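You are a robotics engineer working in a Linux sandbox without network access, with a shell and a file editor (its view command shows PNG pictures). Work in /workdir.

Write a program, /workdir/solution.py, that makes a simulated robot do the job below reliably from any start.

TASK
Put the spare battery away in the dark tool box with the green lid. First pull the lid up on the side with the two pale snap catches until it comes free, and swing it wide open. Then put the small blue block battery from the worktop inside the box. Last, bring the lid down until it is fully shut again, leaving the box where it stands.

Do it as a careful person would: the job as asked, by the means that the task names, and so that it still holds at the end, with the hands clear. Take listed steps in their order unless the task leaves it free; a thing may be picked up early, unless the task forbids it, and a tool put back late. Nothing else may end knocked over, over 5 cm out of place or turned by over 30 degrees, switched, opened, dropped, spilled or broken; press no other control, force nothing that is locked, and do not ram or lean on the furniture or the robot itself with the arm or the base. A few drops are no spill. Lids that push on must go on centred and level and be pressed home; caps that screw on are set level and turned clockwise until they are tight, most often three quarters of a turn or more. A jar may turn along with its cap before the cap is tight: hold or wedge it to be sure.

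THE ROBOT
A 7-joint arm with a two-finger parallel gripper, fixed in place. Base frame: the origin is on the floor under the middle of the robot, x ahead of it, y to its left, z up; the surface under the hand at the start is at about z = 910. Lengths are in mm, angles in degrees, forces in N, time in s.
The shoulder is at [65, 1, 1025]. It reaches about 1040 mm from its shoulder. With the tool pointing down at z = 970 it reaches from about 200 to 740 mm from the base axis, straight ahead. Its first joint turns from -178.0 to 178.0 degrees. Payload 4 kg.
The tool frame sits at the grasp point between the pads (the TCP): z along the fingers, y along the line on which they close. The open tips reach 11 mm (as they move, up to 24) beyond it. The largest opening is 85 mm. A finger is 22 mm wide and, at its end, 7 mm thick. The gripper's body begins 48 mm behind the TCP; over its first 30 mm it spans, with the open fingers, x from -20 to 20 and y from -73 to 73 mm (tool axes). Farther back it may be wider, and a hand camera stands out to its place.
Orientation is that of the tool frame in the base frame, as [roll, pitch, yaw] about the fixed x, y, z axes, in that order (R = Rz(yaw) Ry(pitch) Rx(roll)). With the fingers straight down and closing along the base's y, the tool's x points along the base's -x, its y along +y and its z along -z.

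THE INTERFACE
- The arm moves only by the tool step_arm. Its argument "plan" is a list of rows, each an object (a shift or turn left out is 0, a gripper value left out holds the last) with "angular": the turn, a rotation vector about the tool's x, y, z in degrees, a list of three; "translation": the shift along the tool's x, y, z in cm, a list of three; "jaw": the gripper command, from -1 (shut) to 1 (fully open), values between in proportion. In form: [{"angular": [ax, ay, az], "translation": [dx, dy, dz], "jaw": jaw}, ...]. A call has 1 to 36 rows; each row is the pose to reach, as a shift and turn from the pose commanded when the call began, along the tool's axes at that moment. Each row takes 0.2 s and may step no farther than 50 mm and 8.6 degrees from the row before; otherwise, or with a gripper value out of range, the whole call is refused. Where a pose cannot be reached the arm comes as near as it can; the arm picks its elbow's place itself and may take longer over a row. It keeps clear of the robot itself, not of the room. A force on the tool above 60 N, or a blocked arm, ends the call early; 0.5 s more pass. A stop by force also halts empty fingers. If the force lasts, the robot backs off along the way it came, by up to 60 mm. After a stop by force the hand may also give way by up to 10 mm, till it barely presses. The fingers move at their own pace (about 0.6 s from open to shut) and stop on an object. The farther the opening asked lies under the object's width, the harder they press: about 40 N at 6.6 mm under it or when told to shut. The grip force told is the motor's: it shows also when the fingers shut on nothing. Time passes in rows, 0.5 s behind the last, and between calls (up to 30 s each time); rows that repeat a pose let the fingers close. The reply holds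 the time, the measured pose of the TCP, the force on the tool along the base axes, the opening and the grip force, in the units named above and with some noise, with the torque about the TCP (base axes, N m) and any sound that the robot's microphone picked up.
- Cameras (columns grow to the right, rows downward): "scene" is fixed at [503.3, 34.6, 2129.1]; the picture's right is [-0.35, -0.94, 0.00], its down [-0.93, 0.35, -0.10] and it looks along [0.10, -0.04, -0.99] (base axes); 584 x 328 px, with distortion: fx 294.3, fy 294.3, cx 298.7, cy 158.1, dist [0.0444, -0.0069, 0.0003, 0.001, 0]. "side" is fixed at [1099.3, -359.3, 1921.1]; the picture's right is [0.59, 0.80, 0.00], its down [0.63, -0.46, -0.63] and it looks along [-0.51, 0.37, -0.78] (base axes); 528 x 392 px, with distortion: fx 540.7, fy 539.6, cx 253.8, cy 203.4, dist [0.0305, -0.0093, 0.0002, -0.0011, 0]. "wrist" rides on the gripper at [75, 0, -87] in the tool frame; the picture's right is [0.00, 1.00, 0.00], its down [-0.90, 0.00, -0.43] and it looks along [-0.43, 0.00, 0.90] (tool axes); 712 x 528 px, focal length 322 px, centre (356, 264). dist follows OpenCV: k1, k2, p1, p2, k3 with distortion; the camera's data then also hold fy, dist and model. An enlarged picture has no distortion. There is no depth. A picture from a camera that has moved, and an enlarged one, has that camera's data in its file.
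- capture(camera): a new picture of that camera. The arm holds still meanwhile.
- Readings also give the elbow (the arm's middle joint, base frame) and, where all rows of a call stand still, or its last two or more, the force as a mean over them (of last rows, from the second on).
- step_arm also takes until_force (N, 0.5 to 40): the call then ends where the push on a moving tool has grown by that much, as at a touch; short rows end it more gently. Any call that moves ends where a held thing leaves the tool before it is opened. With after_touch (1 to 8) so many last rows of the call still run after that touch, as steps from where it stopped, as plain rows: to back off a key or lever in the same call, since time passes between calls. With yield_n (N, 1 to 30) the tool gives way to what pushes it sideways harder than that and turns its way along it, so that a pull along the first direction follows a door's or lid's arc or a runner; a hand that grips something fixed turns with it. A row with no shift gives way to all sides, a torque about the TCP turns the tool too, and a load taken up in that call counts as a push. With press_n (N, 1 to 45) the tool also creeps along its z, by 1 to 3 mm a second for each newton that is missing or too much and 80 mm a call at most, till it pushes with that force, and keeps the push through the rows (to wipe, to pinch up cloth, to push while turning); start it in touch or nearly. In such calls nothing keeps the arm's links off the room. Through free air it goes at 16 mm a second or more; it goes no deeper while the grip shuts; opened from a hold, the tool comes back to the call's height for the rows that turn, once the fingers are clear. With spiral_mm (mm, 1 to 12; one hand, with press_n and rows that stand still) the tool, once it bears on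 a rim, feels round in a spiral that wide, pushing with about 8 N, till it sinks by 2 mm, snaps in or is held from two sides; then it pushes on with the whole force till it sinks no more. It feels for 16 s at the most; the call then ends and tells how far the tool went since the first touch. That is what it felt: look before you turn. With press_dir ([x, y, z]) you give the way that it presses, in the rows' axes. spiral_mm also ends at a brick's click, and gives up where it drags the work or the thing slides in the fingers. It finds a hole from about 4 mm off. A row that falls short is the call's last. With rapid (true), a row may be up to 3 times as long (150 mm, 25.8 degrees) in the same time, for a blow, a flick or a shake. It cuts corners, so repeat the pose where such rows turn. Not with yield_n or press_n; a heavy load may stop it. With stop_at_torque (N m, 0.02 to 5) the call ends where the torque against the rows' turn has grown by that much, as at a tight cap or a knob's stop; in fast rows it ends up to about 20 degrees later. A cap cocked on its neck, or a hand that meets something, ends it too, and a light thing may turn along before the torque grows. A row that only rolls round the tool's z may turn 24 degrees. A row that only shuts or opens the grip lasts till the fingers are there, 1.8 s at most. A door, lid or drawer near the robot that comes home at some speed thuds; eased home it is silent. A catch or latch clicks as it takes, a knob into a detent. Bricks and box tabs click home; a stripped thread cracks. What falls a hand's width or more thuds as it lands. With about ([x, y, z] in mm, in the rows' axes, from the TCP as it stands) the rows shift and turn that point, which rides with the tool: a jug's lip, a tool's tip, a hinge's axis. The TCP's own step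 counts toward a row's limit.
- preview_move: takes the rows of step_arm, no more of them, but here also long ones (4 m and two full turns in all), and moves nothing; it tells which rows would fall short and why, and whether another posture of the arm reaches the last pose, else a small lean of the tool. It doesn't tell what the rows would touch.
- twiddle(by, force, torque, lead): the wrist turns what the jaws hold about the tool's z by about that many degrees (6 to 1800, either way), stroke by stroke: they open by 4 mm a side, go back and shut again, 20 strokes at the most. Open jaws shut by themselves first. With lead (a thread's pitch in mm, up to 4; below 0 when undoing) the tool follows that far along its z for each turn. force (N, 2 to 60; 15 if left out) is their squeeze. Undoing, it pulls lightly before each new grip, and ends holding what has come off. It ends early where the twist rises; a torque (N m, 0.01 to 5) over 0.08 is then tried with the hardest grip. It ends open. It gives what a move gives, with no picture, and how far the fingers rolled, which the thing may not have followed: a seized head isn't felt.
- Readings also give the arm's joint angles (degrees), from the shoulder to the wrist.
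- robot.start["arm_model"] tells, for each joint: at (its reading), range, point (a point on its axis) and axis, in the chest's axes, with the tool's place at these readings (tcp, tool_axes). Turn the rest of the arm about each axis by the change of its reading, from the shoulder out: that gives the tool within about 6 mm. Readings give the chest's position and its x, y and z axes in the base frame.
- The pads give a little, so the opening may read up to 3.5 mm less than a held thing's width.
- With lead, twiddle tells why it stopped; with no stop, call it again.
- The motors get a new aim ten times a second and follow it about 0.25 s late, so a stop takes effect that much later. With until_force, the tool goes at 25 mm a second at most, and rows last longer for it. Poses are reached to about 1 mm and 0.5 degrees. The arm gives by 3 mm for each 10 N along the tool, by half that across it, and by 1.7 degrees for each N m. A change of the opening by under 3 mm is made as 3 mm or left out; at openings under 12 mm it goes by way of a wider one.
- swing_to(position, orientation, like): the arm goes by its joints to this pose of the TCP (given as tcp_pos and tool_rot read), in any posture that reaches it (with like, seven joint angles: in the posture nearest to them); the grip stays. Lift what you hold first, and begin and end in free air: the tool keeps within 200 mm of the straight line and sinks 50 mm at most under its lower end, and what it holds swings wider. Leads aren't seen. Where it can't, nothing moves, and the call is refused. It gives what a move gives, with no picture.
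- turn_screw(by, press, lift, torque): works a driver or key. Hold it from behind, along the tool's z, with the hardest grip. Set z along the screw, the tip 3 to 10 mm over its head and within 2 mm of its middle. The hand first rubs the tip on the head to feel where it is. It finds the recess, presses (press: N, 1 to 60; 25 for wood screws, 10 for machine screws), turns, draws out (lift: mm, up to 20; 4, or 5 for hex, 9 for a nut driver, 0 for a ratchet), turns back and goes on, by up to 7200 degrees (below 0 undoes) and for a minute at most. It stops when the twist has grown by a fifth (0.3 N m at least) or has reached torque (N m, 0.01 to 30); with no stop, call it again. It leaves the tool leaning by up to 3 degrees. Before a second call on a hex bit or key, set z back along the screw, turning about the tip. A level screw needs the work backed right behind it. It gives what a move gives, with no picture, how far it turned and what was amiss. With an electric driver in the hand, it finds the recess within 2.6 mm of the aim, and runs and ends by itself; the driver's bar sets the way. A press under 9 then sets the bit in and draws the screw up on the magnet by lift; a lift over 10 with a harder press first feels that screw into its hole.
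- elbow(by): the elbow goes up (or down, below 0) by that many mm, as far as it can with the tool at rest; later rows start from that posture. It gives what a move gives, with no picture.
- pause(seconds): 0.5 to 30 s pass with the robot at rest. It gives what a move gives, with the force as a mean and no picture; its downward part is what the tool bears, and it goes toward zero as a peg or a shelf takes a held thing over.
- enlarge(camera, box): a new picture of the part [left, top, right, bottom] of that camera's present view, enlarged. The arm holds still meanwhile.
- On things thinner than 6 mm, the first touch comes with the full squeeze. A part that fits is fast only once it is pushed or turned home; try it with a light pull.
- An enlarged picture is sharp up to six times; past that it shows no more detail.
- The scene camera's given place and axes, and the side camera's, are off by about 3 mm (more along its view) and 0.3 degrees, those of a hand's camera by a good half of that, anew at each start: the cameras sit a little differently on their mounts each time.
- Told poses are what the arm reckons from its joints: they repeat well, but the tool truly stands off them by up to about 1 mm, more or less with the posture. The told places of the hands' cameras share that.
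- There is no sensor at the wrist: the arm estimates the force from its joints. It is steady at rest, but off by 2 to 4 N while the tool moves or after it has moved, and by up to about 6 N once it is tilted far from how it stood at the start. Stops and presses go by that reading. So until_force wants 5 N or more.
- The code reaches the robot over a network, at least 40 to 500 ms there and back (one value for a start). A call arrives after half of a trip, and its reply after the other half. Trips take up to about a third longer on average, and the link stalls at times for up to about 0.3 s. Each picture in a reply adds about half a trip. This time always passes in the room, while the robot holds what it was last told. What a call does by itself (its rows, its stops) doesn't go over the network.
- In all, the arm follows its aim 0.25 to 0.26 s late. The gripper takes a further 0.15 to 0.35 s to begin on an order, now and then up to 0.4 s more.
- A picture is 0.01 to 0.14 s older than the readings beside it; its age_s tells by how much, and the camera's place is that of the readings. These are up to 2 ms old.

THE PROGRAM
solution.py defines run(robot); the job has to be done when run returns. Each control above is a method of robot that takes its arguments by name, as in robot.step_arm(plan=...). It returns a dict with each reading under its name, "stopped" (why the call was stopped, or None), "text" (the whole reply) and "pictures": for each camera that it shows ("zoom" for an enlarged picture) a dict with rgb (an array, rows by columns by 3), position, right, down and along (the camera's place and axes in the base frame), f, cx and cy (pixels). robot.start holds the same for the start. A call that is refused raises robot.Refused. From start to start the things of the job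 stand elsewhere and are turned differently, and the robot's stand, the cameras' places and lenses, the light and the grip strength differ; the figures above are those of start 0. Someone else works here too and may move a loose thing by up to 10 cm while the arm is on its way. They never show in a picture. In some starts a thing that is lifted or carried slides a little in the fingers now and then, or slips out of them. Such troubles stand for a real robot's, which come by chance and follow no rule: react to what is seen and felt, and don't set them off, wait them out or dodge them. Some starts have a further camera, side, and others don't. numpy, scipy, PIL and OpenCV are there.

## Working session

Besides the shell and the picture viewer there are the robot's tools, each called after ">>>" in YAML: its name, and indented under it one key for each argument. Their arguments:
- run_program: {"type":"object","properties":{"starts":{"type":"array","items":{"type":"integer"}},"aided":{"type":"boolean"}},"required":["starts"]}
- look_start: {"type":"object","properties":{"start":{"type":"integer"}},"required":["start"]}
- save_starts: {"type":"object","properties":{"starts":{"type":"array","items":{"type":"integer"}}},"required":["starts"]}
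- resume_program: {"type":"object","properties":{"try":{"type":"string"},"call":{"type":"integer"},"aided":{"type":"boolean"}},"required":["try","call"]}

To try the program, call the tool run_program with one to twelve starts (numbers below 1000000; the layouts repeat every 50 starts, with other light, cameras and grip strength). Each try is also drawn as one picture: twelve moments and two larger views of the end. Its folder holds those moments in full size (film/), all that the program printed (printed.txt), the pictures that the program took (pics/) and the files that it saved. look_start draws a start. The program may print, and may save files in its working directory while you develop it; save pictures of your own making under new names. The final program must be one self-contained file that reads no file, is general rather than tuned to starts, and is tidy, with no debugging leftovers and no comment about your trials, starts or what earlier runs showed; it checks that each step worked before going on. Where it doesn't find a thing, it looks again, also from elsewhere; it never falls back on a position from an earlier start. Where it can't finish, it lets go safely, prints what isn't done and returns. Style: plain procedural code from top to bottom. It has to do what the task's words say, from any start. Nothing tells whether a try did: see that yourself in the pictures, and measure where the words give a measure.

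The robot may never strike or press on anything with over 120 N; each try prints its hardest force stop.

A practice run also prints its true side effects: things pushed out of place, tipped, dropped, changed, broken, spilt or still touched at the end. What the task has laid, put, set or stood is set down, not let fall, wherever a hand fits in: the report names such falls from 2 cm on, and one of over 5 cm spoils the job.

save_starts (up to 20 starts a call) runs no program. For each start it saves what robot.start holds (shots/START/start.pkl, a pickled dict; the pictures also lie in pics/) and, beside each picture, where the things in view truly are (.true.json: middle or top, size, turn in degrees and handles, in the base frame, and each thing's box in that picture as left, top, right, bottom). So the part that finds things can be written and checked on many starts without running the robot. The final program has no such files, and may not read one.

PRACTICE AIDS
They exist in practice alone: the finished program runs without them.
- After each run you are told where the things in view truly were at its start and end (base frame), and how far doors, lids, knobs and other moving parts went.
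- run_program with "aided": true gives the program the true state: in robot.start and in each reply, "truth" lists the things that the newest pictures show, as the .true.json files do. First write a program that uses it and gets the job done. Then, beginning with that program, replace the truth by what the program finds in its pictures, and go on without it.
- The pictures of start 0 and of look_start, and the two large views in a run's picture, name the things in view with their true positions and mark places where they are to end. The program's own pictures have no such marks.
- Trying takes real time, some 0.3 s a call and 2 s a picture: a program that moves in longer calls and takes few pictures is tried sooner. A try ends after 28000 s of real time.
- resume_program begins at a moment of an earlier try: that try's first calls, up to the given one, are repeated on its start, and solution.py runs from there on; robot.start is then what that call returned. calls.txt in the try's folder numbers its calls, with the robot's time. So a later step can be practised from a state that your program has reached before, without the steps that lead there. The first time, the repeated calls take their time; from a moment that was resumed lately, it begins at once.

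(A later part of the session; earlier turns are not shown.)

>>> run_program:
  starts: [440,441,442,443,444,445,446,447,448,449]

```text
start 440: the program ran to its end; ended at 427 s after 208 calls; force stops 0; side effects: none; picture: runs/066_start440/film.png
truly, at the start (base frame, mm): tool box lid middle [514.0, -135.0, 1077.0], turned to -0.0 degrees (shut 0.0, open 105.0); new battery middle [420.0, 268.0, 918.0], turned -2.0 degrees; tool box middle [513.0, -135.0, 971.0], turned 78.0 degrees; roasting trivet middle [695.0, 200.0, 922.0], turned -90.0 degrees
truly, at the end (base frame, mm): tool box lid middle [505.0, -132.0, 1077.0], turned to -0.0 degrees (shut 0.0, open 105.0); new battery middle [521.0, -135.0, 922.0], turned -57.0 degrees; tool box middle [504.0, -132.0, 971.0], turned 78.0 degrees
truly, parts that move: tool box lid turns from 0 (shut) to 105 (open) degrees: -0 at the start, -0 to 105 on the way, -0 at the end; microwave door turns from 0 (shut) to 95 (open) degrees: 0 at the start, 0 to 0 on the way, 0 at the end; front side wall socket switch turns from 0 (shut) to 16 (open) degrees: 16 at the start, 16 to 16 on the way, 16 at the end; back side wall socket switch turns from 0 (shut) to 16 (open) degrees: 16 at the start, 16 to 16 on the way, 16 at the end; utensil drawer slides from 0 (shut) to 430 (open) mm: 0 at the start, 0 to 0 on the way, 0 at the end
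The battery slipped out of the fingers.
Done: the battery is in the tool box and the lid is shut.

start 441: the program ran to its end; ended at 269 s after 135 calls; force stops 0; side effects: none; picture: runs/066_start441/film.png
truly, at the start (base frame, mm): tool box lid middle [647.0, -84.0, 1077.0], turned to -0.0 degrees (shut 0.0, open 105.0); new battery middle [578.0, 177.0, 918.0], turned -168.0 degrees; tool box middle [647.0, -83.0, 971.0], turned -1.0 degrees
truly, at the end (base frame, mm): tool box lid middle [647.0, -82.0, 1077.0], turned to -0.0 degrees (shut 0.0, open 105.0); new battery middle [650.0, -97.0, 922.0], turned -106.0 degrees; tool box middle [647.0, -81.0, 971.0], turned -1.0 degrees
truly, parts that move: tool box lid turns from 0 (shut) to 105 (open) degrees: -0 at the start, -0 to 105 on the way, -0 at the end; microwave door turns from 0 (shut) to 95 (open) degrees: 0 at the start, 0 to 0 on the way, 0 at the end; cutlery drawer slides from 0 (shut) to 430 (open) mm: 0 at the start, 0 to 0 on the way, 0 at the end
Done: the battery is in the tool box and the lid is shut.

start 442: the program ran to its end; ended at 250 s after 132 calls; force stops 0; side effects: none; picture: runs/066_start442/film.png
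truly, at the start (base frame, mm): tool box lid middle [671.0, -195.0, 1077.0], turned to -0.0 degrees (shut 0.0, open 105.0); new battery middle [537.0, 225.0, 918.0], turned -70.0 degrees; tool box middle [671.0, -194.0, 971.0], turned -15.0 degrees; roasting trivet middle [795.0, 150.0, 922.0], turned -90.0 degrees
truly, at the end (base frame, mm): tool box lid middle [670.0, -199.0, 1077.0], turned to -0.0 degrees (shut 0.0, open 105.0); new battery middle [624.0, -207.0, 922.0], turned -60.0 degrees; tool box middle [670.0, -198.0, 971.0], turned -15.0 degrees
truly, parts that move: tool box lid turns from 0 (shut) to 105 (open) degrees: -0 at the start, -0 to 105 on the way, -0 at the end; cutlery drawer slides from 0 (shut) to 430 (open) mm: 0 at the start, 0 to 0 on the way, 0 at the end; utensil drawer slides from 0 (shut) to 430 (open) mm: 0 at the start, 0 to 0 on the way, 0 at the end; microwave door turns from 0 (shut) to 95 (open) degrees: 0 at the start, 0 to 0 on the way, 0 at the end; plate drawer slides from 0 (shut) to 430 (open) mm: 0 at the start, 0 to 0 on the way, 0 at the end; tea towel drawer slides from 0 (shut) to 430 (open) mm: 0 at the start, 0 to 0 on the way, 0 at the end
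Done: the battery is in the tool box and the lid is shut.

start 443: the program ran to its end; ended at 353 s after 168 calls; force stops 0; side effects: none; picture: runs/066_start443/film.png
truly, at the start (base frame, mm): tool box lid middle [693.0, -183.0, 1077.0], turned to -0.0 degrees (shut 0.0, open 105.0); new battery middle [455.0, 186.0, 918.0], turned 43.0 degrees; tool box middle [693.0, -182.0, 971.0], turned 25.0 degrees; roasting trivet middle [745.0, 150.0, 922.0], turned -90.0 degrees
truly, at the end (base frame, mm): tool box lid middle [693.0, -182.0, 1077.0], turned to -0.0 degrees (shut 0.0, open 105.0); new battery middle [647.0, -212.0, 927.0], turned 175.0 degrees; tool box middle [693.0, -181.0, 971.0], turned 25.0 degrees
truly, parts that move: tool box lid turns from 0 (shut) to 105 (open) degrees: -0 at the start, -0 to 105 on the way, -0 at the end; microwave door turns from 0 (shut) to 95 (open) degrees: 0 at the start, 0 to 0 on the way, 0 at the end; pepper mill head turns from 0 (shut) to 360 (open) degrees: -0 at the start, -0 to -0 on the way, -0 at the end; microwave time dial turns from 0 (shut) to 300 (open) degrees: 0 at the start, 0 to 0 on the way, 0 at the end; microwave start button slides from 0 (shut) to 2 (open) mm: -0 at the start, -0 to -0 on the way, -0 at the end
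The battery slipped out of the fingers.
The battery slipped out of the fingers.
Done: the battery is in the tool box and the lid is shut.

start 444: the program ran to its end; ended at 274 s after 139 calls; force stops 0; side effects: none; picture: runs/066_start444/film.png
truly, at the start (base frame, mm): tool box lid middle [591.0, -76.0, 1077.0], turned to -0.0 degrees (shut 0.0, open 105.0); new battery middle [494.0, 181.0, 918.0], turned 71.0 degrees; tool box middle [591.0, -75.0, 971.0], turned 1.0 degrees
truly, at the end (base frame, mm): tool box lid middle [591.0, -75.0, 1077.0], turned to -0.0 degrees (shut 0.0, open 105.0); new battery middle [471.0, -91.0, 922.0], turned 31.0 degrees; tool box middle [591.0, -74.0, 971.0], turned 1.0 degrees
truly, parts that move: tool box lid turns from 0 (shut) to 105 (open) degrees: -0 at the start, -0 to 105 on the way, -0 at the end; cutlery drawer slides from 0 (shut) to 430 (open) mm: 0 at the start, 0 to 0 on the way, 0 at the end; microwave door turns from 0 (shut) to 95 (open) degrees: 0 at the start, 0 to 0 on the way, 0 at the end
Done: the battery is in the tool box and the lid is shut.

start 445: the program ran to its end; ended at 351 s after 162 calls; force stops 0; side effects: none; picture: runs/066_start445/film.png
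truly, at the start (base frame, mm): tool box lid middle [606.0, -242.0, 1077.0], turned to -0.0 degrees (shut 0.0, open 105.0); new battery middle [566.0, -41.0, 918.0], turned -25.0 degrees; tool box middle [606.0, -241.0, 971.0], turned 17.0 degrees; roasting trivet middle [745.0, 150.0, 922.0], turned -90.0 degrees; wire trivet middle [720.0, 400.0, 921.0], turned -90.0 degrees
truly, at the end (base frame, mm): tool box lid middle [606.0, -240.0, 1077.0], turned to -0.0 degrees (shut 0.0, open 105.0); new battery middle [616.0, -252.0, 922.0], turned 2.0 degrees; tool box middle [606.0, -239.0, 971.0], turned 17.0 degrees
truly, parts that move: tool box lid turns from 0 (shut) to 105 (open) degrees: -0 at the start, -0 to 105 on the way, -0 at the end; microwave door turns from 0 (shut) to 95 (open) degrees: 0 at the start, 0 to 0 on the way, 0 at the end; front side wall socket switch turns from 0 (shut) to 16 (open) degrees: 16 at the start, 16 to 16 on the way, 16 at the end; back side wall socket switch turns from 0 (shut) to 16 (open) degrees: 16 at the start, 16 to 16 on the way, 16 at the end
Done: the battery is in the tool box and the lid is shut.

start 446: the program ran to its end; ended at 472 s after 248 calls; force stops 0; side effects: none; picture: runs/066_start446/film.png
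truly, at the start (base frame, mm): tool box lid middle [635.0, -102.0, 1077.0], turned to -0.0 degrees (shut 0.0, open 105.0); new battery middle [497.0, 292.0, 918.0], turned -64.0 degrees; tool box middle [635.0, -101.0, 971.0], turned -2.0 degrees
truly, at the end (base frame, mm): tool box lid middle [642.0, 74.0, 1127.0], turned to 105.0 degrees (shut 0.0, open 105.0); new battery middle [602.0, 321.0, 918.0], turned -33.0 degrees; tool box middle [635.0, -100.0, 971.0], turned -2.0 degrees
truly, parts that move: tool box lid turns from 0 (shut) to 105 (open) degrees: -0 at the start, -0 to 105 on the way, 105 at the end; cutlery drawer slides from 0 (shut) to 430 (open) mm: 0 at the start, 0 to 0 on the way, 0 at the end
The battery slipped out of the fingers.
Not done: the battery is not in the box.

start 447: the program ran to its end; ended at 311 s after 134 calls; force stops 0; side effects: none; picture: runs/066_start447/film.png
truly, at the start (base frame, mm): tool box lid middle [772.0, -138.0, 1077.0], turned to -0.0 degrees (shut 0.0, open 105.0); new battery middle [480.0, 248.0, 918.0], turned -127.0 degrees; tool box middle [771.0, -137.0, 971.0], turned 32.0 degrees
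truly, at the end (base frame, mm): tool box lid middle [771.0, -138.0, 1077.0], turned to -0.0 degrees (shut 0.0, open 105.0); new battery middle [759.0, -146.0, 922.0], turned -148.0 degrees; tool box middle [770.0, -137.0, 971.0], turned 32.0 degrees
truly, parts that move: tool box lid turns from 0 (shut) to 105 (open) degrees: -0 at the start, -0 to 105 on the way, -0 at the end; microwave time dial turns from 0 (shut) to 300 (open) degrees: 0 at the start, 0 to 0 on the way, 0 at the end; microwave door turns from 0 (shut) to 95 (open) degrees: 0 at the start, 0 to 0 on the way, 0 at the end; microwave stop button slides from 0 (shut) to 2 (open) mm: -0 at the start, -0 to -0 on the way, -0 at the end; microwave start button slides from 0 (shut) to 2 (open) mm: -0 at the start, -0 to -0 on the way, -0 at the end; pepper mill head turns from 0 (shut) to 360 (open) degrees: -0 at the start, -0 to -0 on the way, -0 at the end
The lip could not be used, so the lid was moved by its carrying handle.
The lip could not be used, so the lid was moved by its carrying handle.
Done: the battery is in the tool box and the lid is shut.

start 448: the program ran to its end; ended at 206 s after 104 calls; force stops 0; side effects: none; picture: runs/066_start448/film.png
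truly, at the start (base frame, mm): tool box lid middle [615.0, -161.0, 1077.0], turned to -0.0 degrees (shut 0.0, open 105.0); new battery middle [394.0, 31.0, 918.0], turned 101.0 degrees; tool box middle [615.0, -162.0, 971.0], turned 176.0 degrees; roasting trivet middle [745.0, 150.0, 922.0], turned -90.0 degrees; utensil drawer middle [615.0, -346.0, 800.0], slid to 0.0 (shut 0.0, open 430.0)
truly, at the end (base frame, mm): tool box lid middle [615.0, -162.0, 1077.0], turned to -0.0 degrees (shut 0.0, open 105.0); new battery middle [600.0, -176.0, 922.0], turned -139.0 degrees; tool box middle [615.0, -163.0, 971.0], turned 176.0 degrees
truly, parts that move: tool box lid turns from 0 (shut) to 105 (open) degrees: -0 at the start, -0 to 105 on the way, -0 at the end; utensil drawer slides from 0 (shut) to 430 (open) mm: 0 at the start, 0 to 0 on the way, 0 at the end; cutlery drawer slides from 0 (shut) to 430 (open) mm: 0 at the start, 0 to 0 on the way, 0 at the end; front side wall socket switch turns from 0 (shut) to 16 (open) degrees: 16 at the start, 16 to 16 on the way, 16 at the end; back side wall socket switch turns from 0 (shut) to 16 (open) degrees: 16 at the start, 16 to 16 on the way, 16 at the end; tea towel drawer slides from 0 (shut) to 430 (open) mm: 0 at the start, 0 to 0 on the way, 0 at the end
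Done: the battery is in the tool box and the lid is shut.

start 449: the program ran to its end; ended at 189 s after 102 calls; force stops 0; side effects: none; picture: runs/066_start449/film.png
truly, at the start (base frame, mm): tool box lid middle [719.0, -160.0, 1077.0], turned to -0.0 degrees (shut 0.0, open 105.0); new battery middle [501.0, 30.0, 918.0], turned -151.0 degrees; tool box middle [719.0, -161.0, 971.0], turned 166.0 degrees; roasting trivet middle [745.0, 200.0, 922.0], turned -90.0 degrees
truly, at the end (base frame, mm): tool box lid middle [719.0, -160.0, 1077.0], turned to -0.0 degrees (shut 0.0, open 105.0); new battery middle [674.0, -149.0, 922.0], turned 166.0 degrees; tool box middle [719.0, -161.0, 971.0], turned 166.0 degrees
truly, parts that move: tool box lid turns from 0 (shut) to 105 (open) degrees: -0 at the start, -0 to 105 on the way, -0 at the end; microwave door turns from 0 (shut) to 95 (open) degrees: 0 at the start, 0 to 0 on the way, 0 at the end; microwave stop button slides from 0 (shut) to 2 (open) mm: -0 at the start, -0 to -0 on the way, -0 at the end; microwave time dial turns from 0 (shut) to 300 (open) degrees: 0 at the start, 0 to 0 on the way, 0 at the end; microwave start button slides from 0 (shut) to 2 (open) mm: -0 at the start, -0 to -0 on the way, -0 at the end; front side wall socket switch turns from 0 (shut) to 16 (open) degrees: 16 at the start, 16 to 16 on the way, 16 at the end; back side wall socket switch turns from 0 (shut) to 16 (open) degrees: 16 at the start, 16 to 16 on the way, 16 at the end
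Done: the battery is in the tool box and the lid is shut.
```

```bash
cd /workdir && md5sum solution.py && ls runs | tail -15 && cat runs/066_start446/printed.txt && ls runs/066_start446 runs/066_start446/film && ls runs/066_start446/pics | wc -l && wc -l src/*.py
```

```text
3a66c64f001bc77f0a18b1427709fcc4  solution.py
064_start435
065_start436
065_start437
065_start438
065_start439
066_start440
066_start441
066_start442
066_start443
066_start444
066_start445
066_start446
066_start447
066_start448
066_start449
The battery slipped out of the fingers.
Not done: the battery is not in the box.
runs/066_start446:
calls.txt
film
film.png
pics
printed.txt
solution.py

runs/066_start446/film:
00_0s.png
01_34s.png
02_52s.png
03_89s.png
04_121s.png
05_164s.png
06_200s.png
07_256s.png
08_340s.png
09_401s.png
10_427s.png
11_472s.png
106
  112 src/a_head.py
  185 src/b_arm.py
  209 src/c_motion.py
  278 src/d_seeing.py
   86 src/e_grips.py
  101 src/f_battery.py
  339 src/g_job.py
 1310 total
```

View /workdir/runs/066_start446/film.png

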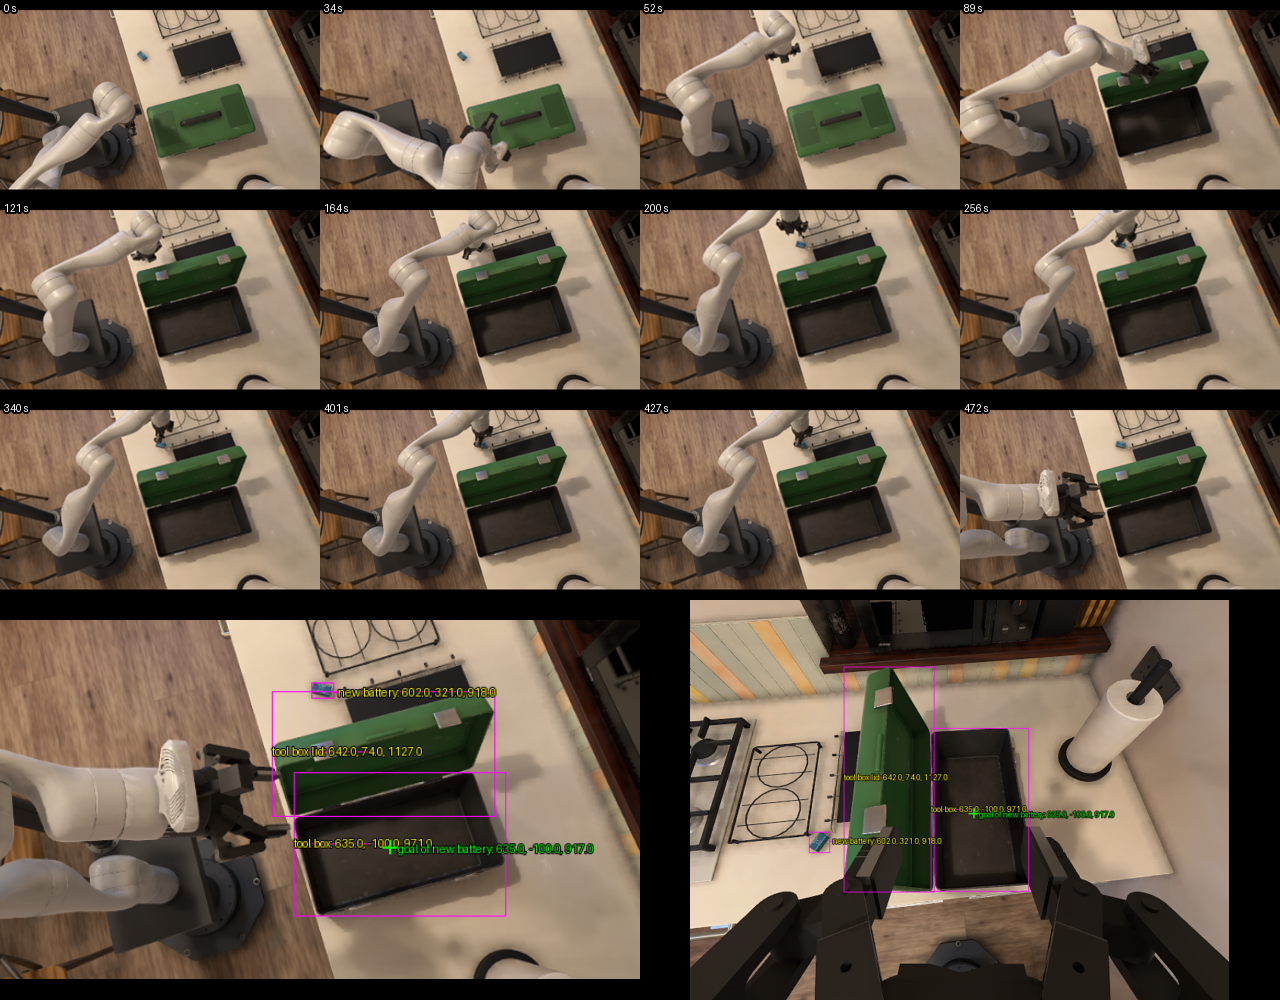

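```bash
cd /workdir && cat src/a_head.py src/f_battery.py src/g_job.py
```

```text
"""Open the tool box by the lip between its catches, put the battery in, and shut it.

Lengths are in mm and angles in degrees. The box frame has x along the hinge, y toward
the catches and z up from the floor; the lid frame is the box frame turned with the lid.
"""
import itertools
import warnings

import cv2
import numpy as np
from scipy.optimize import least_squares
from scipy.spatial.transform import Rotation

X, Y, Z = np.eye(3)

WORKTOP = 910.0
TRIVET_TOP = WORKTOP + 24
CLUTTER = WORKTOP + 28      # trivets and the like stay below this
HINGE = np.array([0.0, -106.0, WORKTOP + 124])
RIM = WORKTOP + 124          # where lid and body meet
BOX_FLOOR = WORKTOP + 4
LID_TOP = WORKTOP + 176
FACE = 104.0                 # y of the wall that carries the lip
LIP_Z = WORKTOP + 130
LIP_HALF = 35.0
LIP_THICK = 8.0
HANDLE = np.array([0.0, 0.0, LID_TOP + 17])
HANDLE_WIDTH = 22.0
SHUT = -0.7                  # a little past the rim, so that the catches take
AJAR = 4.0                   # the least opening that a picture tells from shut
MIRRORED = 0.42              # the lid's image in glass has less than this share of its green
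BALANCE = 69.0               # the lid stands by itself at about this angle
WIDE = 105.0                 # the hinge's stop
BATTERY = np.array([45.5, 26.0, 17.0])
PITCHES = (15, 28, 38, 0, 46, -15, -30)   # how far the fingers may lean from the upright to hold the battery
ROLL_RADIUS = 60.0
ROLL_TOP = WORKTOP + 246
POLE_TOP = WORKTOP + 330
CAMERA = np.array([75.0, 0.0, -87.0])
CAMERA_AXES = np.array([[0.0, 1.0, 0.0], [-0.903, 0.0, -0.43], [-0.43, 0.0, 0.903]])   # right, down, along
WRIST_LENGTH = 309.0
LINK_RADII = np.array([58] * 6 + [56, 48, 43, 41, 43, 53, 58, 58, 58])   # from the upper arm to the wrist
SURVEY = np.array([-6.0, -12.0, 0.0, 58.0, 0.0, 86.0, 0.0])   # joint angles for a view of the whole worktop
JOINT_LEVERS = np.array([11.0, 11.0, 8.0, 8.0, 4.5, 4.5, 2.0])   # mm the hand moves for a degree of each


# ---------------------------------------------------------------- geometry

def unit(v):
    v = np.asarray(v, float)
    return v / np.linalg.norm(v, axis=-1, keepdims=True)


def turn(axis, angle):
    return Rotation.from_rotvec(np.multiply.outer(angle, unit(axis)), degrees=True).as_matrix()


def heading(angle):
    return np.array([np.cos(np.radians(angle)), np.sin(np.radians(angle)), 0.0])


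def tool_axes(along, closing):
    """The tool's axes with the fingers along one direction and closing along another."""
    z = unit(along)
    y = unit(closing - z * np.dot(closing, z))
    return np.stack([np.cross(y, z), y, z], axis=1)


def box_frame(box):
    """Origin and axes of the box frame; box is (x, y, yaw, lid angle)."""
    return np.array([box[0], box[1], 0.0]), turn(Z, box[2])


def lid_frame(box, angle):
    origin, axes = box_frame(box)
    swung = turn(X, angle)
    return origin + axes @ (HINGE - swung @ HINGE), axes @ swung


def in_box(box, place):
    origin, axes = box_frame(box)
    return np.all(np.abs((place - origin) @ axes)[:2] < (195, FACE - 5))


def box_change(one, other):
    """About how far the ends of box and lid lie apart in two fits."""
    return np.linalg.norm((one - other) * (1, 1, 3, 3))


def placed(frame, pose):
    return frame[0] + frame[1] @ pose[0], frame[1] @ pose[1]


def block_gap(points, low, high):
    out = np.maximum(np.asarray(low) - points, points - np.asarray(high))
    return np.linalg.norm(out.clip(0), axis=-1) + out.max(-1).clip(max=0)


def upright_gap(beside, above):
    return np.hypot(beside.clip(0), above.clip(0)) + np.maximum(beside, above).clip(max=0)


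def post_gap(points, centre, radius, top):
    return upright_gap(np.linalg.norm(points[..., :2] - centre, axis=-1) - radius, points[..., 2] - top)


def block_edges(xs, ys, zs, step=16):
    lines = [np.linspace(a, b, int(np.ceil(abs(b - a) / step)) + 1) for a, b in (xs, ys, zs)]
    points = np.array(list(itertools.product(*lines)))
    return points[((points == points.min(0)) | (points == points.max(0))).sum(1) >= 2]


# ---------------------------------------------------------------- ways to hold the battery

def battery_grasp(section, bearing, pitch, skew=0):
    """A pinch across a section of the battery of this width and height; a skewed one turns it square as it shuts."""
    return {"width": section[0], "height": section[1], "open": section[0] + 18 + abs(skew) / 3,
            "bearing": bearing + skew, "pitch": pitch}


def battery_pose(foot, height, width, bearing, pitch, back=0.0):
    """The tool's pose round a battery that stands on this point, the fingers pitched toward the bearing."""
    axes = turn(Z, bearing) @ turn(Y, -pitch) @ tool_axes(-Z, -Y)
    past_middle = (height / 2 - 3 - 11 * abs(np.sin(np.radians(pitch)))) / np.cos(np.radians(pitch))
    return foot + height / 2 * Z + (past_middle - tip_reach(width) - back) * axes[:, 2], axes


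def plan_entry(job, foot, grasp, bearing, back):
    """How much room the hand has on a straight way in, with the poses on that way."""
    poses = [battery_pose(foot, grasp["height"], grasp["width"], bearing, grasp["pitch"], part)
             for part in np.linspace(back, 0, 7)]
    places, axes = np.array([pose[0] for pose in poses]), np.array([pose[1] for pose in poses])
    fingers = places[:, None] + finger_points(grasp["open"]) @ poses[0][1].T
    angle = job["box"][3]
    return min(hand_gap(job, angle, (places, axes), hand_points(grasp["open"])).min(),
               box_gap(job["box"], angle, fingers).min()), poses


def rough_ways(job, grasp, spots):
    """For each bearing the two spots where hand and forearm have most room, the best first."""
    ways = []
    for bearing in job["box"][2] + np.arange(0, 360, 15):
        places, axes = battery_pose(spots[:, :3], grasp["height"], grasp["width"], bearing, grasp["pitch"])
        wrists = places - WRIST_LENGTH * axes[:, 2]
        stretch = np.linalg.norm(wrists - 130 * axes[:, 2] - job["arm"]["points"][1], axis=1)
        stretch = np.maximum(stretch, np.linalg.norm(wrists - job["arm"]["points"][1], axis=1))
        room = np.minimum(hand_gap(job, job["box"][3], (places, axes), hand_points(grasp["open"])),
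                          forearm_gap(job, wrists))
        turning = Rotation.from_matrix(job["pose"][1].T @ axes).magnitude()
        scores = (room.clip(max=20) - spots[:, 3] - (stretch - 620).clip(0) / 20 - 2 * turning
                  + worktop_margin(job, places - 130 * axes[:, 2]).clip(max=30) / 4)
        usable = np.flatnonzero((room > 6) & (stretch < 725))
        ways += [(scores[i], spots[i, :3], bearing) for i in usable[np.argsort(-scores[usable])][:2]]
    return sorted(ways, key=lambda way: -way[0])


def plan_setting_down(job, grasp, spots):
    """The best of the spots for this grasp to lay the battery on: the poses in, and the first posture."""
    plans = []
    for score, foot, bearing in rough_ways(job, grasp, spots):
        rise = RIM + 25 - foot[2] if in_box(job["box"], foot) else 50
        gap, poses = plan_entry(job, foot, grasp, bearing, rise / np.cos(np.radians(grasp["pitch"])))
        joints, spare = posture_for(job, poses, [job["box"][3]] * len(poses)) if gap > 6 else (None, 0)
        if joints is not None:
            score += min(spare, 12) + min(gap - 12, 0) - np.abs(joints - job["joints"]) @ JOINT_LEVERS / 250
            plans.append((score, foot, poses, joints))
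        if len(plans) == 10:
            break
    return max(plans, key=lambda plan: plan[0], default=None)


def box_spots(job):
    """Places in the open box, each with its cost: on its floor, or as near to that as the arm gets."""
    origin, axes = box_frame(job["box"])
    grid = np.mgrid[-120:121:15, -30:46:15, 0:1].reshape(3, -1).T
    for height in (0, 15, 30, 42):
        spots = np.column_stack([origin + grid @ axes.T + (BOX_FLOOR + height) * Z, np.abs(grid) @ (0.025, 0.05, 0)])
        if any(plan_setting_down(job, battery_grasp(BATTERY[1:], 0, pitch), spots) for pitch in PITCHES):
            return spots
    return None


def crowding(picture, battery, pose, opening):
    """The share of the open fingers' footprint that falls on other things than the bare worktop."""
    fingers = pose[0] + finger_points(opening + 6) @ pose[1].T
    low = fingers[fingers[:, 2] < CLUTTER]
    points = np.vstack([low, low * (1, 1, 0) + WORKTOP * Z])
    apart = beyond_hull(project(picture, points), project(picture, battery_corners(battery))) > 6
    return np.mean(dark(picture, points) & apart) if len(low) else 0.0


def plan_picking(job, battery, picture, spots):
    """The best grasp of the battery that can also lay it on one of the spots: its first posture, and the way on."""
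    ways, best = [], None
    for quarter, pitch, skew in itertools.product(range(4), PITCHES, (0, 18, -18)):
        grasp = battery_grasp(battery["size"][[1 - quarter % 2, 2]], battery["yaw"] + 90 * quarter, pitch, skew)
        gap, poses = plan_entry(job, battery["foot"], grasp, grasp["bearing"], 80)
        if gap > 4:
            cost = grasp["width"] / 3 + abs(pitch - 10) / 8 + 3 * abs(skew)
            cost += 60 * crowding(picture, battery, poses[-1], grasp["open"])
            ways.append((min(gap, 15) + min(worktop_margin(job, poses[0][0]), 30) / 4 - cost, grasp, poses))
    for score, grasp, poses in sorted(ways, key=lambda way: -way[0]):
        if best and best[0] > score + 42:
            break
        joints, spare = posture_for(job, poses, [job["box"][3]] * len(poses))
        if joints is None:
            continue
        onward = plan_setting_down(dict(job, joints=joints, pose=poses[0]), grasp, spots)
        if onward and (not best or score + min(spare, 12) + onward[0] > best[0]):
            best = score + min(spare, 12) + onward[0], grasp, joints, onward
    return best


# ---------------------------------------------------------------- finding things

def survey(job):
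    """Finds the kitchen roll and the box from high up, from several places if need be."""
    for swivel in (0, -20, 25, -35, 0):
        travel(job, SURVEY + swivel * np.eye(7)[0])
        pictures = [snapshot(job), snapshot(job, "scene")]
        roll, box = see_roll(pictures), see_shut_box(pictures)
        if roll is not None and box is not None:
            job["roll"], job["box"], job["fits"] = roll, box, [box]
            return True
    return False


def look_at_box(job, lean):
    """Measures the box and its lid from above, leaning so far toward its +y side; gives the picture.

    The fits that agree since the box was last touched are averaged.
    """
    box = job["box"]
    corners = on_lid(box, np.array(list(itertools.product((-200, 200), (-FACE, FACE), (RIM, LID_TOP)))))
    picture = look(job, corners, 450, Z + lean * box_frame(box)[1][:, 1])
    seen = see_box(picture, box)
    if seen is None:
        return None
    job["fits"] = [fit for fit in job["fits"] if box_change(fit, seen) < 12] + [seen]
    job["box"] = np.mean(job["fits"], axis=0)
    return picture


def find_catches(job):
    """Turns the box frame so that its y points to the side with the two pale catches."""
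    nearer = np.sign(box_frame(job["box"])[1][:, 1] @ (0.6 * Y - X))
    votes = 0
    for side in (1, -1, 1, 1, -1, 1):
        picture = look_at_box(job, side * nearer)
        votes += 0 if picture is None else catch_votes(picture, job["box"])
        if abs(votes) > 0.8:
            break
    job["box"][2] += 180 * (votes < 0)
    return abs(votes) > 0.2


def check_box(job):
    """Finds out where box and lid now stand: roughly from overhead before the arm moves, then closely.

    Where the hand's camera gets no view of the lid, the overhead one has to do.
    """
    for lean in (0.6, 0, 1, -0.5):
        rough = moved_box(snapshot(job, "scene"), job["box"])
        job["box"] = job["box"] if rough is None else rough
        if look_at_box(job, lean) is not None:
            return True
    for swivel in (25, -35, 0):
        seen = see_box(snapshot(job, "scene"), job["box"])
        if seen is not None:
            unmoved = np.append(job["box"][:3], seen[3])
            job["box"] = unmoved if box_change(seen, unmoved) < 15 else seen
            return True
        travel(job, SURVEY + swivel * np.eye(7)[0])
    return False


def find_battery(job):
    """Looks for the battery where it was last, then all round the box. Gives its pose and the picture."""
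    origin, axes = box_frame(job["box"])
    front = job["roll"][0] - 250
    around = [[front, 150], [front, -150], [front + 200, 150],
              *(origin[:2] + across * axes[:2, 1] for across in (200, -200, 0)),
              [front, 450], [front + 250, 450], [front + 100, job["roll"][1] + 80]]
    likely = spot_battery(job, snapshot(job, "scene"))[0], job["battery"]
    aims = [(place, 240) for place in likely if place is not None]
    for aim, distance in aims + [(np.append(place, WORKTOP), 480) for place in around]:
        for _ in range(3):
            picture = look(job, aim, distance, Z)
            (aim, outline), distance = spot_battery(job, picture), 240
            if aim is None:
                break
            job["battery"] = aim
            near = np.linalg.norm(aim - picture["position"]) < (620 if in_box(job["box"], aim) else 400)
            battery = near and unhidden(picture, outline).all() and see_battery(job, picture)
            if battery:
                return battery, picture
    return None, None


def free_spots(job, battery):
    """Bare places on the worktop that the open lid does not overhang, each with its cost."""
    origin, _ = box_frame(job["box"])
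    picture = look(job, battery["foot"] + 80 * unit((battery["foot"] - origin) * (1, 1, 0) - 150 * X), 480, Z)
    feet = battery["foot"] * (1, 1, 0) + WORKTOP * Z + np.mgrid[-300:301:30, -300:301:30, 0:1].reshape(3, -1).T
    ground = feet[:, None] + np.mgrid[-56:57:4, -56:57:4, 0:1].reshape(3, -1).T
    column = feet[:, None] + np.arange(40, 340, 30)[:, None] * Z
    room = np.minimum(box_gap(job["box"], WIDE, column), room_gap(job, column + 100 * Z)).min(1)
    bare = unhidden(picture, project(picture, ground)).all(1) & ~dark(picture, ground).any(1)
    costs = np.linalg.norm(feet - battery["foot"], axis=1) / 40 + (130 - room).clip(0) / 4
    costs += (120 - worktop_margin(job, feet)).clip(0) / 10
    usable = bare & (room > 60) & (worktop_margin(job, feet) > 50)
    return np.column_stack([feet, costs])[usable]


# ---------------------------------------------------------------- the lid

def follow_lid(job, grip, start, end):
    """Takes the hand round the hinge, slowly at both ends; one that only cages the lip stops at any resistance."""
    way = np.sign(end - start) * min(5, abs(end - start) / 3)
    stop = {"until_force": 25} if grip["shut"] else {}
    for first, last, pace in ((start, start + way, 4), (start + way, end - way, 15), (end - way, end, 3)):
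        angles = np.linspace(first, last, int(abs(last - first) / 3) + 2)[1:]
        if not move(job, [grip_pose(job["box"], grip, angle) for angle in angles], pace, **stop):
            return False
    return True


def hand_angle(job, grip):
    """The lid's angle that goes with the way the hand now stands in this grip."""
    swung = box_frame(job["box"])[1].T @ job["pose"][1] @ grip["pose"][1].T
    return np.degrees(np.arctan2(swung[2, 1], swung[1, 1]))


def press_home(job, grip):
    """Presses the gripped lid on to the box; tells whether it went all the way down."""
    level = grip_pose(job["box"], grip, 0)
    move(job, [grip_pose(job["box"], grip, 5 * SHUT)], 2, until_force=14)
    lowest = job["reply"]["tcp_pos"][2]
    move(job, [level], 3)
    return lowest < level[0][2] + 0.5


def swing_lid(job, grip, joints, end):
    """Grips the lid, takes it to the angle and lets it go; tells whether the hand felt nothing amiss."""
    box, start = job["box"], job["box"][3]
    set_opening(job, grip["open"])
    if not travel(job, joints) or moved_box(snapshot(job, "scene"), box) is not None:
        return False
    if grip["on lip"]:
        # The lip is shallow: aim a little past it, so that the fingers come right up to the lid's wall.
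        box[:2] -= min(3 + job["misses"], 6) * lid_frame(box, start)[1][:2, 1]
    aim = grip_pose(box, grip, start)
    move(job, [aim], 3, until_force=14)
    held = np.linalg.norm(job["pose"][0] - aim[0]) < 6 and -4 < set_opening(job, grip["shut"]) - grip["width"] < 7
    job["click"], job["fits"] = False, []
    swung = held and follow_lid(job, grip, start, end)
    if held and not swung and job["width"] > grip["width"] - 4:
        follow_lid(job, grip, hand_angle(job, grip), start)
    seated = swung and (end != SHUT or job["click"] or press_home(job, grip))
    angle = hand_angle(job, grip)
    set_opening(job, grip["open"])
    move(job, [grip_pose(box, grip, angle, 1)], 4)
    box[3] = max(angle, 0)
    if swung and not grip["on lip"]:
        print("The lip could not be used, so the lid was moved by its carrying handle.")
    return swung and (seated or job["click"])


def plan_lid(job, end):
    """One grip for the whole way if there is a good one, else one as far as the angle at which the lid stands."""
    start, middle = job["box"][3], job["balance"]
    whole = plan_swing(job, start, end)
    if not (whole and whole[0] >= 5) and min(start, end) + 10 < middle < max(start, end) - 10:
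        first, second = plan_swing(job, start, middle), plan_swing(job, middle, end)
        if first and second and (not whole or min(first[0], second[0]) > whole[0] + 3):
            return first[1], first[2], middle
    return whole and (whole[1], whole[2], end)


def lid_is_open(job):
    return job["box"][3] > widest_angle(job) - 7


def note_miss(job, grip):
    """Makes a grip that did not work, and less so its like, a poorer choice for the next attempt."""
    print("An attempt to move the lid did not work.")
    job["misses"] += 1
    for other in job["grips"]:
        other["cost"] += 4 * (other is grip) + 5 * (other["on lip"] == grip["on lip"])


def work_lid(job, shut):
    """Opens the lid wide or shuts it, and goes on until a look confirms it."""
    for _ in range(8):
        plan = plan_lid(job, SHUT if shut else widest_angle(job) - 2)
        reached = plan[2] if plan and swing_lid(job, *plan) else None
        if not check_box(job):
            break
        if (reached == SHUT and job["box"][3] == 0) if shut else lid_is_open(job):
            return True
        if plan and abs(job["box"][3] - plan[2]) > 15:
            note_miss(job, plan[0])
        if reached is None:
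            look_at_box(job, 0)
        elif reached == job["balance"]:
            job["balance"] -= np.clip((job["box"][3] - reached) / 10, -2, 2)
    return False


# ---------------------------------------------------------------- the battery

def lift_inward(job, above):
    """Lifts the load just over the trivets and takes it in from the worktop's edge, or else to the pose above."""
    (place, axes), shape, best = job["pose"], moving_shape(job), (-np.inf, [above])
    slanting = max(90 - worktop_margin(job, place), 0)
    for bearing, stretch in itertools.product(range(-120, 121, 30), (0, 35, 70, 105)):
        way = place + 44 * Z + np.linspace(0, stretch, 8)[:, None] * heading(bearing)
        knee = way[0] + min(stretch, slanting) * heading(bearing)
        score = min(worktop_margin(job, way[-1]), 130) - stretch / 5
        if score <= best[0]:
            continue
        joints, reached = inverse(job["arm"], (way, axes), np.tile(job["joints"], (8, 1)), 8)
        rising = np.linspace(place, knee, 6)[1:, None] + shape @ axes.T
        if (reached.all() and posture_gap(job, joints, shape)[0].min() > 12
                and box_gap(job["box"], job["box"][3], rising).min() > 6):
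            best = score, [(knee, axes), (way[-1], axes)]
    move(job, best[1], 8)


def pick_up(job, battery, grasp, joints):
    """Takes the battery and lifts it, after a last look to see that it still lies as it did."""
    set_opening(job, grasp["open"])
    if not travel(job, joints):
        return False
    picture = snapshot(job)
    place, seen = spot_battery(job, picture)[0], see_battery(job, picture) or battery
    if (place is None or np.linalg.norm((place - battery["foot"])[:2]) > 20
            or seen["size"][2] != battery["size"][2] or seen["foot"][2] != battery["foot"][2]
            or abs((seen["yaw"] - battery["yaw"] + 90) % 180 - 90) > 12):
        return False
    battery = seen
    above, near, aim = (battery_pose(battery["foot"], grasp["height"], grasp["width"], grasp["bearing"],
                                     grasp["pitch"], back) for back in (80, 35, 0))
    if move(job, [above, near], 15):
        move(job, [aim], 3, until_force=10)
    if np.linalg.norm(job["pose"][0] - aim[0]) < 8 and -4.5 < set_opening(job, 0) - grasp["width"] < 5:
        job["load"] = (battery_corners(battery) - aim[0]) @ aim[1]
        lift_inward(job, above)
    else:
        set_opening(job, grasp["open"])
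    if job["load"] is None and job["pose"][0][2] < near[0][2]:
        move(job, [near], 8)
    return job["load"] is not None


def lower_and_release(job, grasp, pose):
    """Lowers the battery till it is felt to rest at about this pose and lets it go; tells whether it did."""
    above, (place, axes) = job["pose"], pose
    move(job, [(place - 22 * axes[:, 2], axes)], 12)
    for _ in range(3):
        if job["load"] is not None and (place - job["pose"][0]) @ axes[:, 2] > 10:
            move(job, [(place + 6 * axes[:, 2], axes)], 2, until_force=8)
    laid, job["load"] = job["load"] is not None, None
    set_opening(job, grasp["open"])
    move(job, [above], 10)
    return laid


def carry_battery(job, battery, plan, spots):
    """Takes the battery to the best of the spots, or else puts it back; tells whether it was set down."""
    _, grasp, joints, foreseen = plan
    pick_up(job, battery, grasp, joints)
    for places in (spots, spots, np.array([[*battery["foot"], 0]])):
        onward = job["load"] is not None and (plan_setting_down(job, grasp, places) or foreseen)
        if onward and travel(job, onward[3]):
            job["battery"] = onward[1]
            return lower_and_release(job, grasp, onward[2][-1])
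    return False


def stow_battery(job):
    """Opens the lid and lays the battery in the box. Gives what is not done, if anything."""
    laid, shifts = False, 0
    for attempts_left in range(14, -1, -1):
        battery, picture = find_battery(job)
        if battery is None:
            # If it was let go at rest in the box and shows nowhere else, the box hides it.
            return None if laid and in_box(job["box"], job["battery"]) else "the battery was not found"
        inside = in_box(job["box"], battery["foot"])
        if (inside and laid) or not attempts_left:
            break
        opened = job if lid_is_open(job) else dict(job, box=np.append(job["box"][:3], widest_angle(job)))
        spots = box_spots(opened)
        if spots is None:
            return "the arm cannot reach into the open box"
        plan = plan_picking(opened, battery, picture, spots) or plan_picking(opened, battery, picture, spots)
        if not plan and (inside or shifts == 5):
            break
        if not plan:
            # With the lid open the battery cannot be taken from where it lies, so it first goes to a free place.
            if job["box"][3] > 0 and not work_lid(job, shut=True):
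                return "the lid could not be taken out of the way of the battery"
            spots, shifts = free_spots(job, battery), shifts + 1
            plan = plan_picking(job, battery, picture, spots)
        elif not lid_is_open(job):
            if not work_lid(job, shut=False):
                return "the lid could not be opened"
            continue
        laid = plan and carry_battery(job, battery, plan, spots)
        if job["load"] is not None:
            return "the battery could not be brought to the box"
        if laid and job["battery"][2] > BOX_FLOOR and in_box(job["box"], job["battery"]):
            print("The arm does not reach the box's floor, so the battery was let go a little above it.")
    return None if inside else "the battery is not in the box"


def let_go(job):
    """Puts down what the hand still holds, straight below, and draws the hand back."""
    above = job["pose"]
    if job["load"] is not None:
        move(job, [(above[0] * (1, 1, 0) + WORKTOP * Z, above[1])], 4, until_force=8)
        job["load"] = None
    set_opening(job, min(job["width"] + 18, 85))
    move(job, [above], 10)
    travel(job, SURVEY)


def do_job(job):
    """Does the steps in their order. Gives what is not done, if anything."""
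    place, axes = job["pose"]
    move(job, [(place + 60 * Z, turn(Y, -8) @ axes), (place + 170 * Z, turn(Y, -35) @ axes)], 30)
    if not survey(job):
        return "the tool box was not found"
    if not find_catches(job):
        return "the side with the catches was not found"
    undone = stow_battery(job)
    if undone:
        return undone
    return None if work_lid(job, shut=True) else "the battery is in the box, but the lid is not shut"


def run(robot):
    job = {"robot": robot, "arm": read_arm(robot.start), "dice": np.random.default_rng(0), "grips": lid_grips(),
           "roll": None, "box": None, "fits": [], "battery": None, "load": None, "click": False,
           "balance": BALANCE, "misses": 0}
    note(job, robot.start)
    try:
        undone = do_job(job)
    except robot.Refused as refusal:
        undone = f"the robot refused a move ({refusal})"
    let_go(job)
    print(f"Not done: {undone}." if undone else "Done: the battery is in the tool box and the lid is shut.")
```

```bash
cd /workdir && cut -c1-150 runs/066_start446/calls.txt | sed -n 40,250p
```

```text
40 79.7 s step_arm
41 81.6 s step_arm
42 88.9 s step_arm
43 91.3 s step_arm
44 93.1 s step_arm
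45 94.8 s step_arm
46 96.1 s pause
47 96.3 s capture
48 98.5 s swing_to
49 100.6 s swing_to
50 102.6 s swing_to
51 103.8 s pause
52 104.1 s capture
53 105.6 s pause
54 105.8 s capture
55 110.8 s swing_to
56 114.0 s swing_to
57 116.8 s swing_to
58 119.6 s swing_to
59 120.8 s pause
60 121.1 s capture
61 125.8 s step_arm
62 127.6 s swing_to
63 128.9 s pause
64 129.1 s capture
65 131.1 s step_arm
66 134.2 s step_arm
67 136.2 s step_arm
68 137.9 s step_arm
69 139.2 s pause
70 139.4 s capture
71 141.7 s swing_to
72 143.0 s pause
73 143.2 s capture
74 148.2 s step_arm
75 150.3 s swing_to
76 151.5 s pause
77 151.7 s capture
78 153.7 s step_arm
79 156.8 s step_arm
80 158.8 s step_arm
81 160.6 s step_arm
82 162.3 s step_arm
83 163.6 s pause
84 163.8 s capture
85 166.1 s swing_to
86 167.3 s pause
87 167.6 s capture
88 172.8 s step_arm
89 178.1 s swing_to
90 183.4 s swing_to
91 184.6 s pause
92 184.9 s capture
93 186.4 s pause
94 186.6 s capture
95 188.8 s swing_to
96 190.1 s pause
97 190.3 s capture
98 195.0 s step_arm
99 200.3 s swing_to
100 205.5 s swing_to
101 206.7 s pause
102 207.0 s capture
103 208.9 s step_arm
104 212.3 s step_arm
105 213.7 s step_arm
106 215.0 s step_arm
107 216.3 s pause
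108 216.5 s capture
109 219.2 s swing_to
110 221.6 s swing_to
111 222.8 s pause
112 223.1 s capture
113 227.5 s step_arm
114 229.9 s swing_to
115 232.3 s swing_to
116 233.6 s pause
117 233.8 s capture
118 235.8 s step_arm
119 239.0 s step_arm
120 240.3 s step_arm
121 241.7 s step_arm
122 242.9 s pause
123 243.1 s capture
124 245.8 s swing_to
125 248.1 s swing_to
126 249.3 s pause
127 249.6 s capture
128 253.8 s step_arm
129 256.1 s swing_to
130 258.5 s swing_to
131 259.8 s pause
132 260.0 s capture
133 262.0 s step_arm
134 265.2 s step_arm
135 266.5 s step_arm
136 267.9 s step_arm
137 269.1 s pause
138 269.4 s capture
139 272.1 s swing_to
140 274.5 s swing_to
141 275.8 s pause
142 276.1 s capture
143 280.3 s step_arm
144 282.7 s swing_to
145 285.1 s swing_to
146 286.3 s pause
147 286.6 s capture
148 288.6 s step_arm
149 292.0 s step_arm
150 293.3 s step_arm
151 294.7 s step_arm
152 295.9 s pause
153 296.1 s capture
154 300.3 s swing_to
155 301.6 s pause
156 301.8 s capture
157 305.9 s step_arm
158 308.5 s swing_to
159 311.0 s swing_to
160 312.2 s pause
161 312.5 s capture
162 314.5 s step_arm
163 317.7 s step_arm
164 319.0 s step_arm
165 320.4 s step_arm
166 321.6 s pause
167 321.9 s capture
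168 324.8 s swing_to
169 327.4 s swing_to
170 328.6 s pause
171 329.0 s capture
172 333.2 s step_arm
173 335.9 s swing_to
174 338.6 s swing_to
175 339.9 s pause
176 340.1 s capture
177 342.1 s step_arm
178 345.4 s step_arm
179 346.8 s step_arm
180 348.1 s step_arm
181 349.4 s pause
182 349.6 s capture
183 353.3 s swing_to
184 354.6 s pause
185 354.8 s capture
186 359.0 s step_arm
187 361.1 s swing_to
188 363.2 s swing_to
189 364.5 s pause
190 364.8 s capture
191 366.7 s step_arm
192 370.0 s step_arm
193 371.4 s step_arm
194 372.7 s step_arm
195 374.0 s pause
196 374.2 s capture
197 377.1 s swing_to
198 379.5 s swing_to
199 380.8 s pause
200 381.1 s capture
201 385.6 s step_arm
202 389.6 s swing_to
203 390.9 s pause
204 391.1 s capture
205 393.1 s step_arm
206 396.4 s step_arm
207 397.8 s step_arm
208 399.1 s step_arm
209 400.4 s pause
210 400.7 s capture
211 404.9 s swing_to
212 406.2 s pause
213 406.5 s capture
214 410.7 s step_arm
215 413.2 s swing_to
216 415.6 s swing_to
217 416.9 s pause
218 417.2 s capture
219 419.1 s step_arm
220 422.4 s step_arm
221 423.8 s step_arm
222 425.1 s step_arm
223 426.4 s pause
224 426.6 s capture
225 429.7 s swing_to
226 432.5 s swing_to
227 433.8 s pause
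228 434.1 s capture
229 438.1 s step_arm
230 440.9 s swing_to
231 443.6 s swing_to
232 444.9 s pause
233 445.1 s capture
234 447.1 s step_arm
235 450.4 s step_arm
236 451.8 s step_arm
237 453.1 s step_arm
238 454.3 s pause
239 454.6 s capture
240 458.5 s swing_to
241 459.8 s pause
242 460.0 s capture
243 462.2 s step_arm
244 463.1 s step_arm
245 465.7 s swing_to
246 467.4 s swing_to
247 469.4 s swing_to
248 471.5 s swing_to
```

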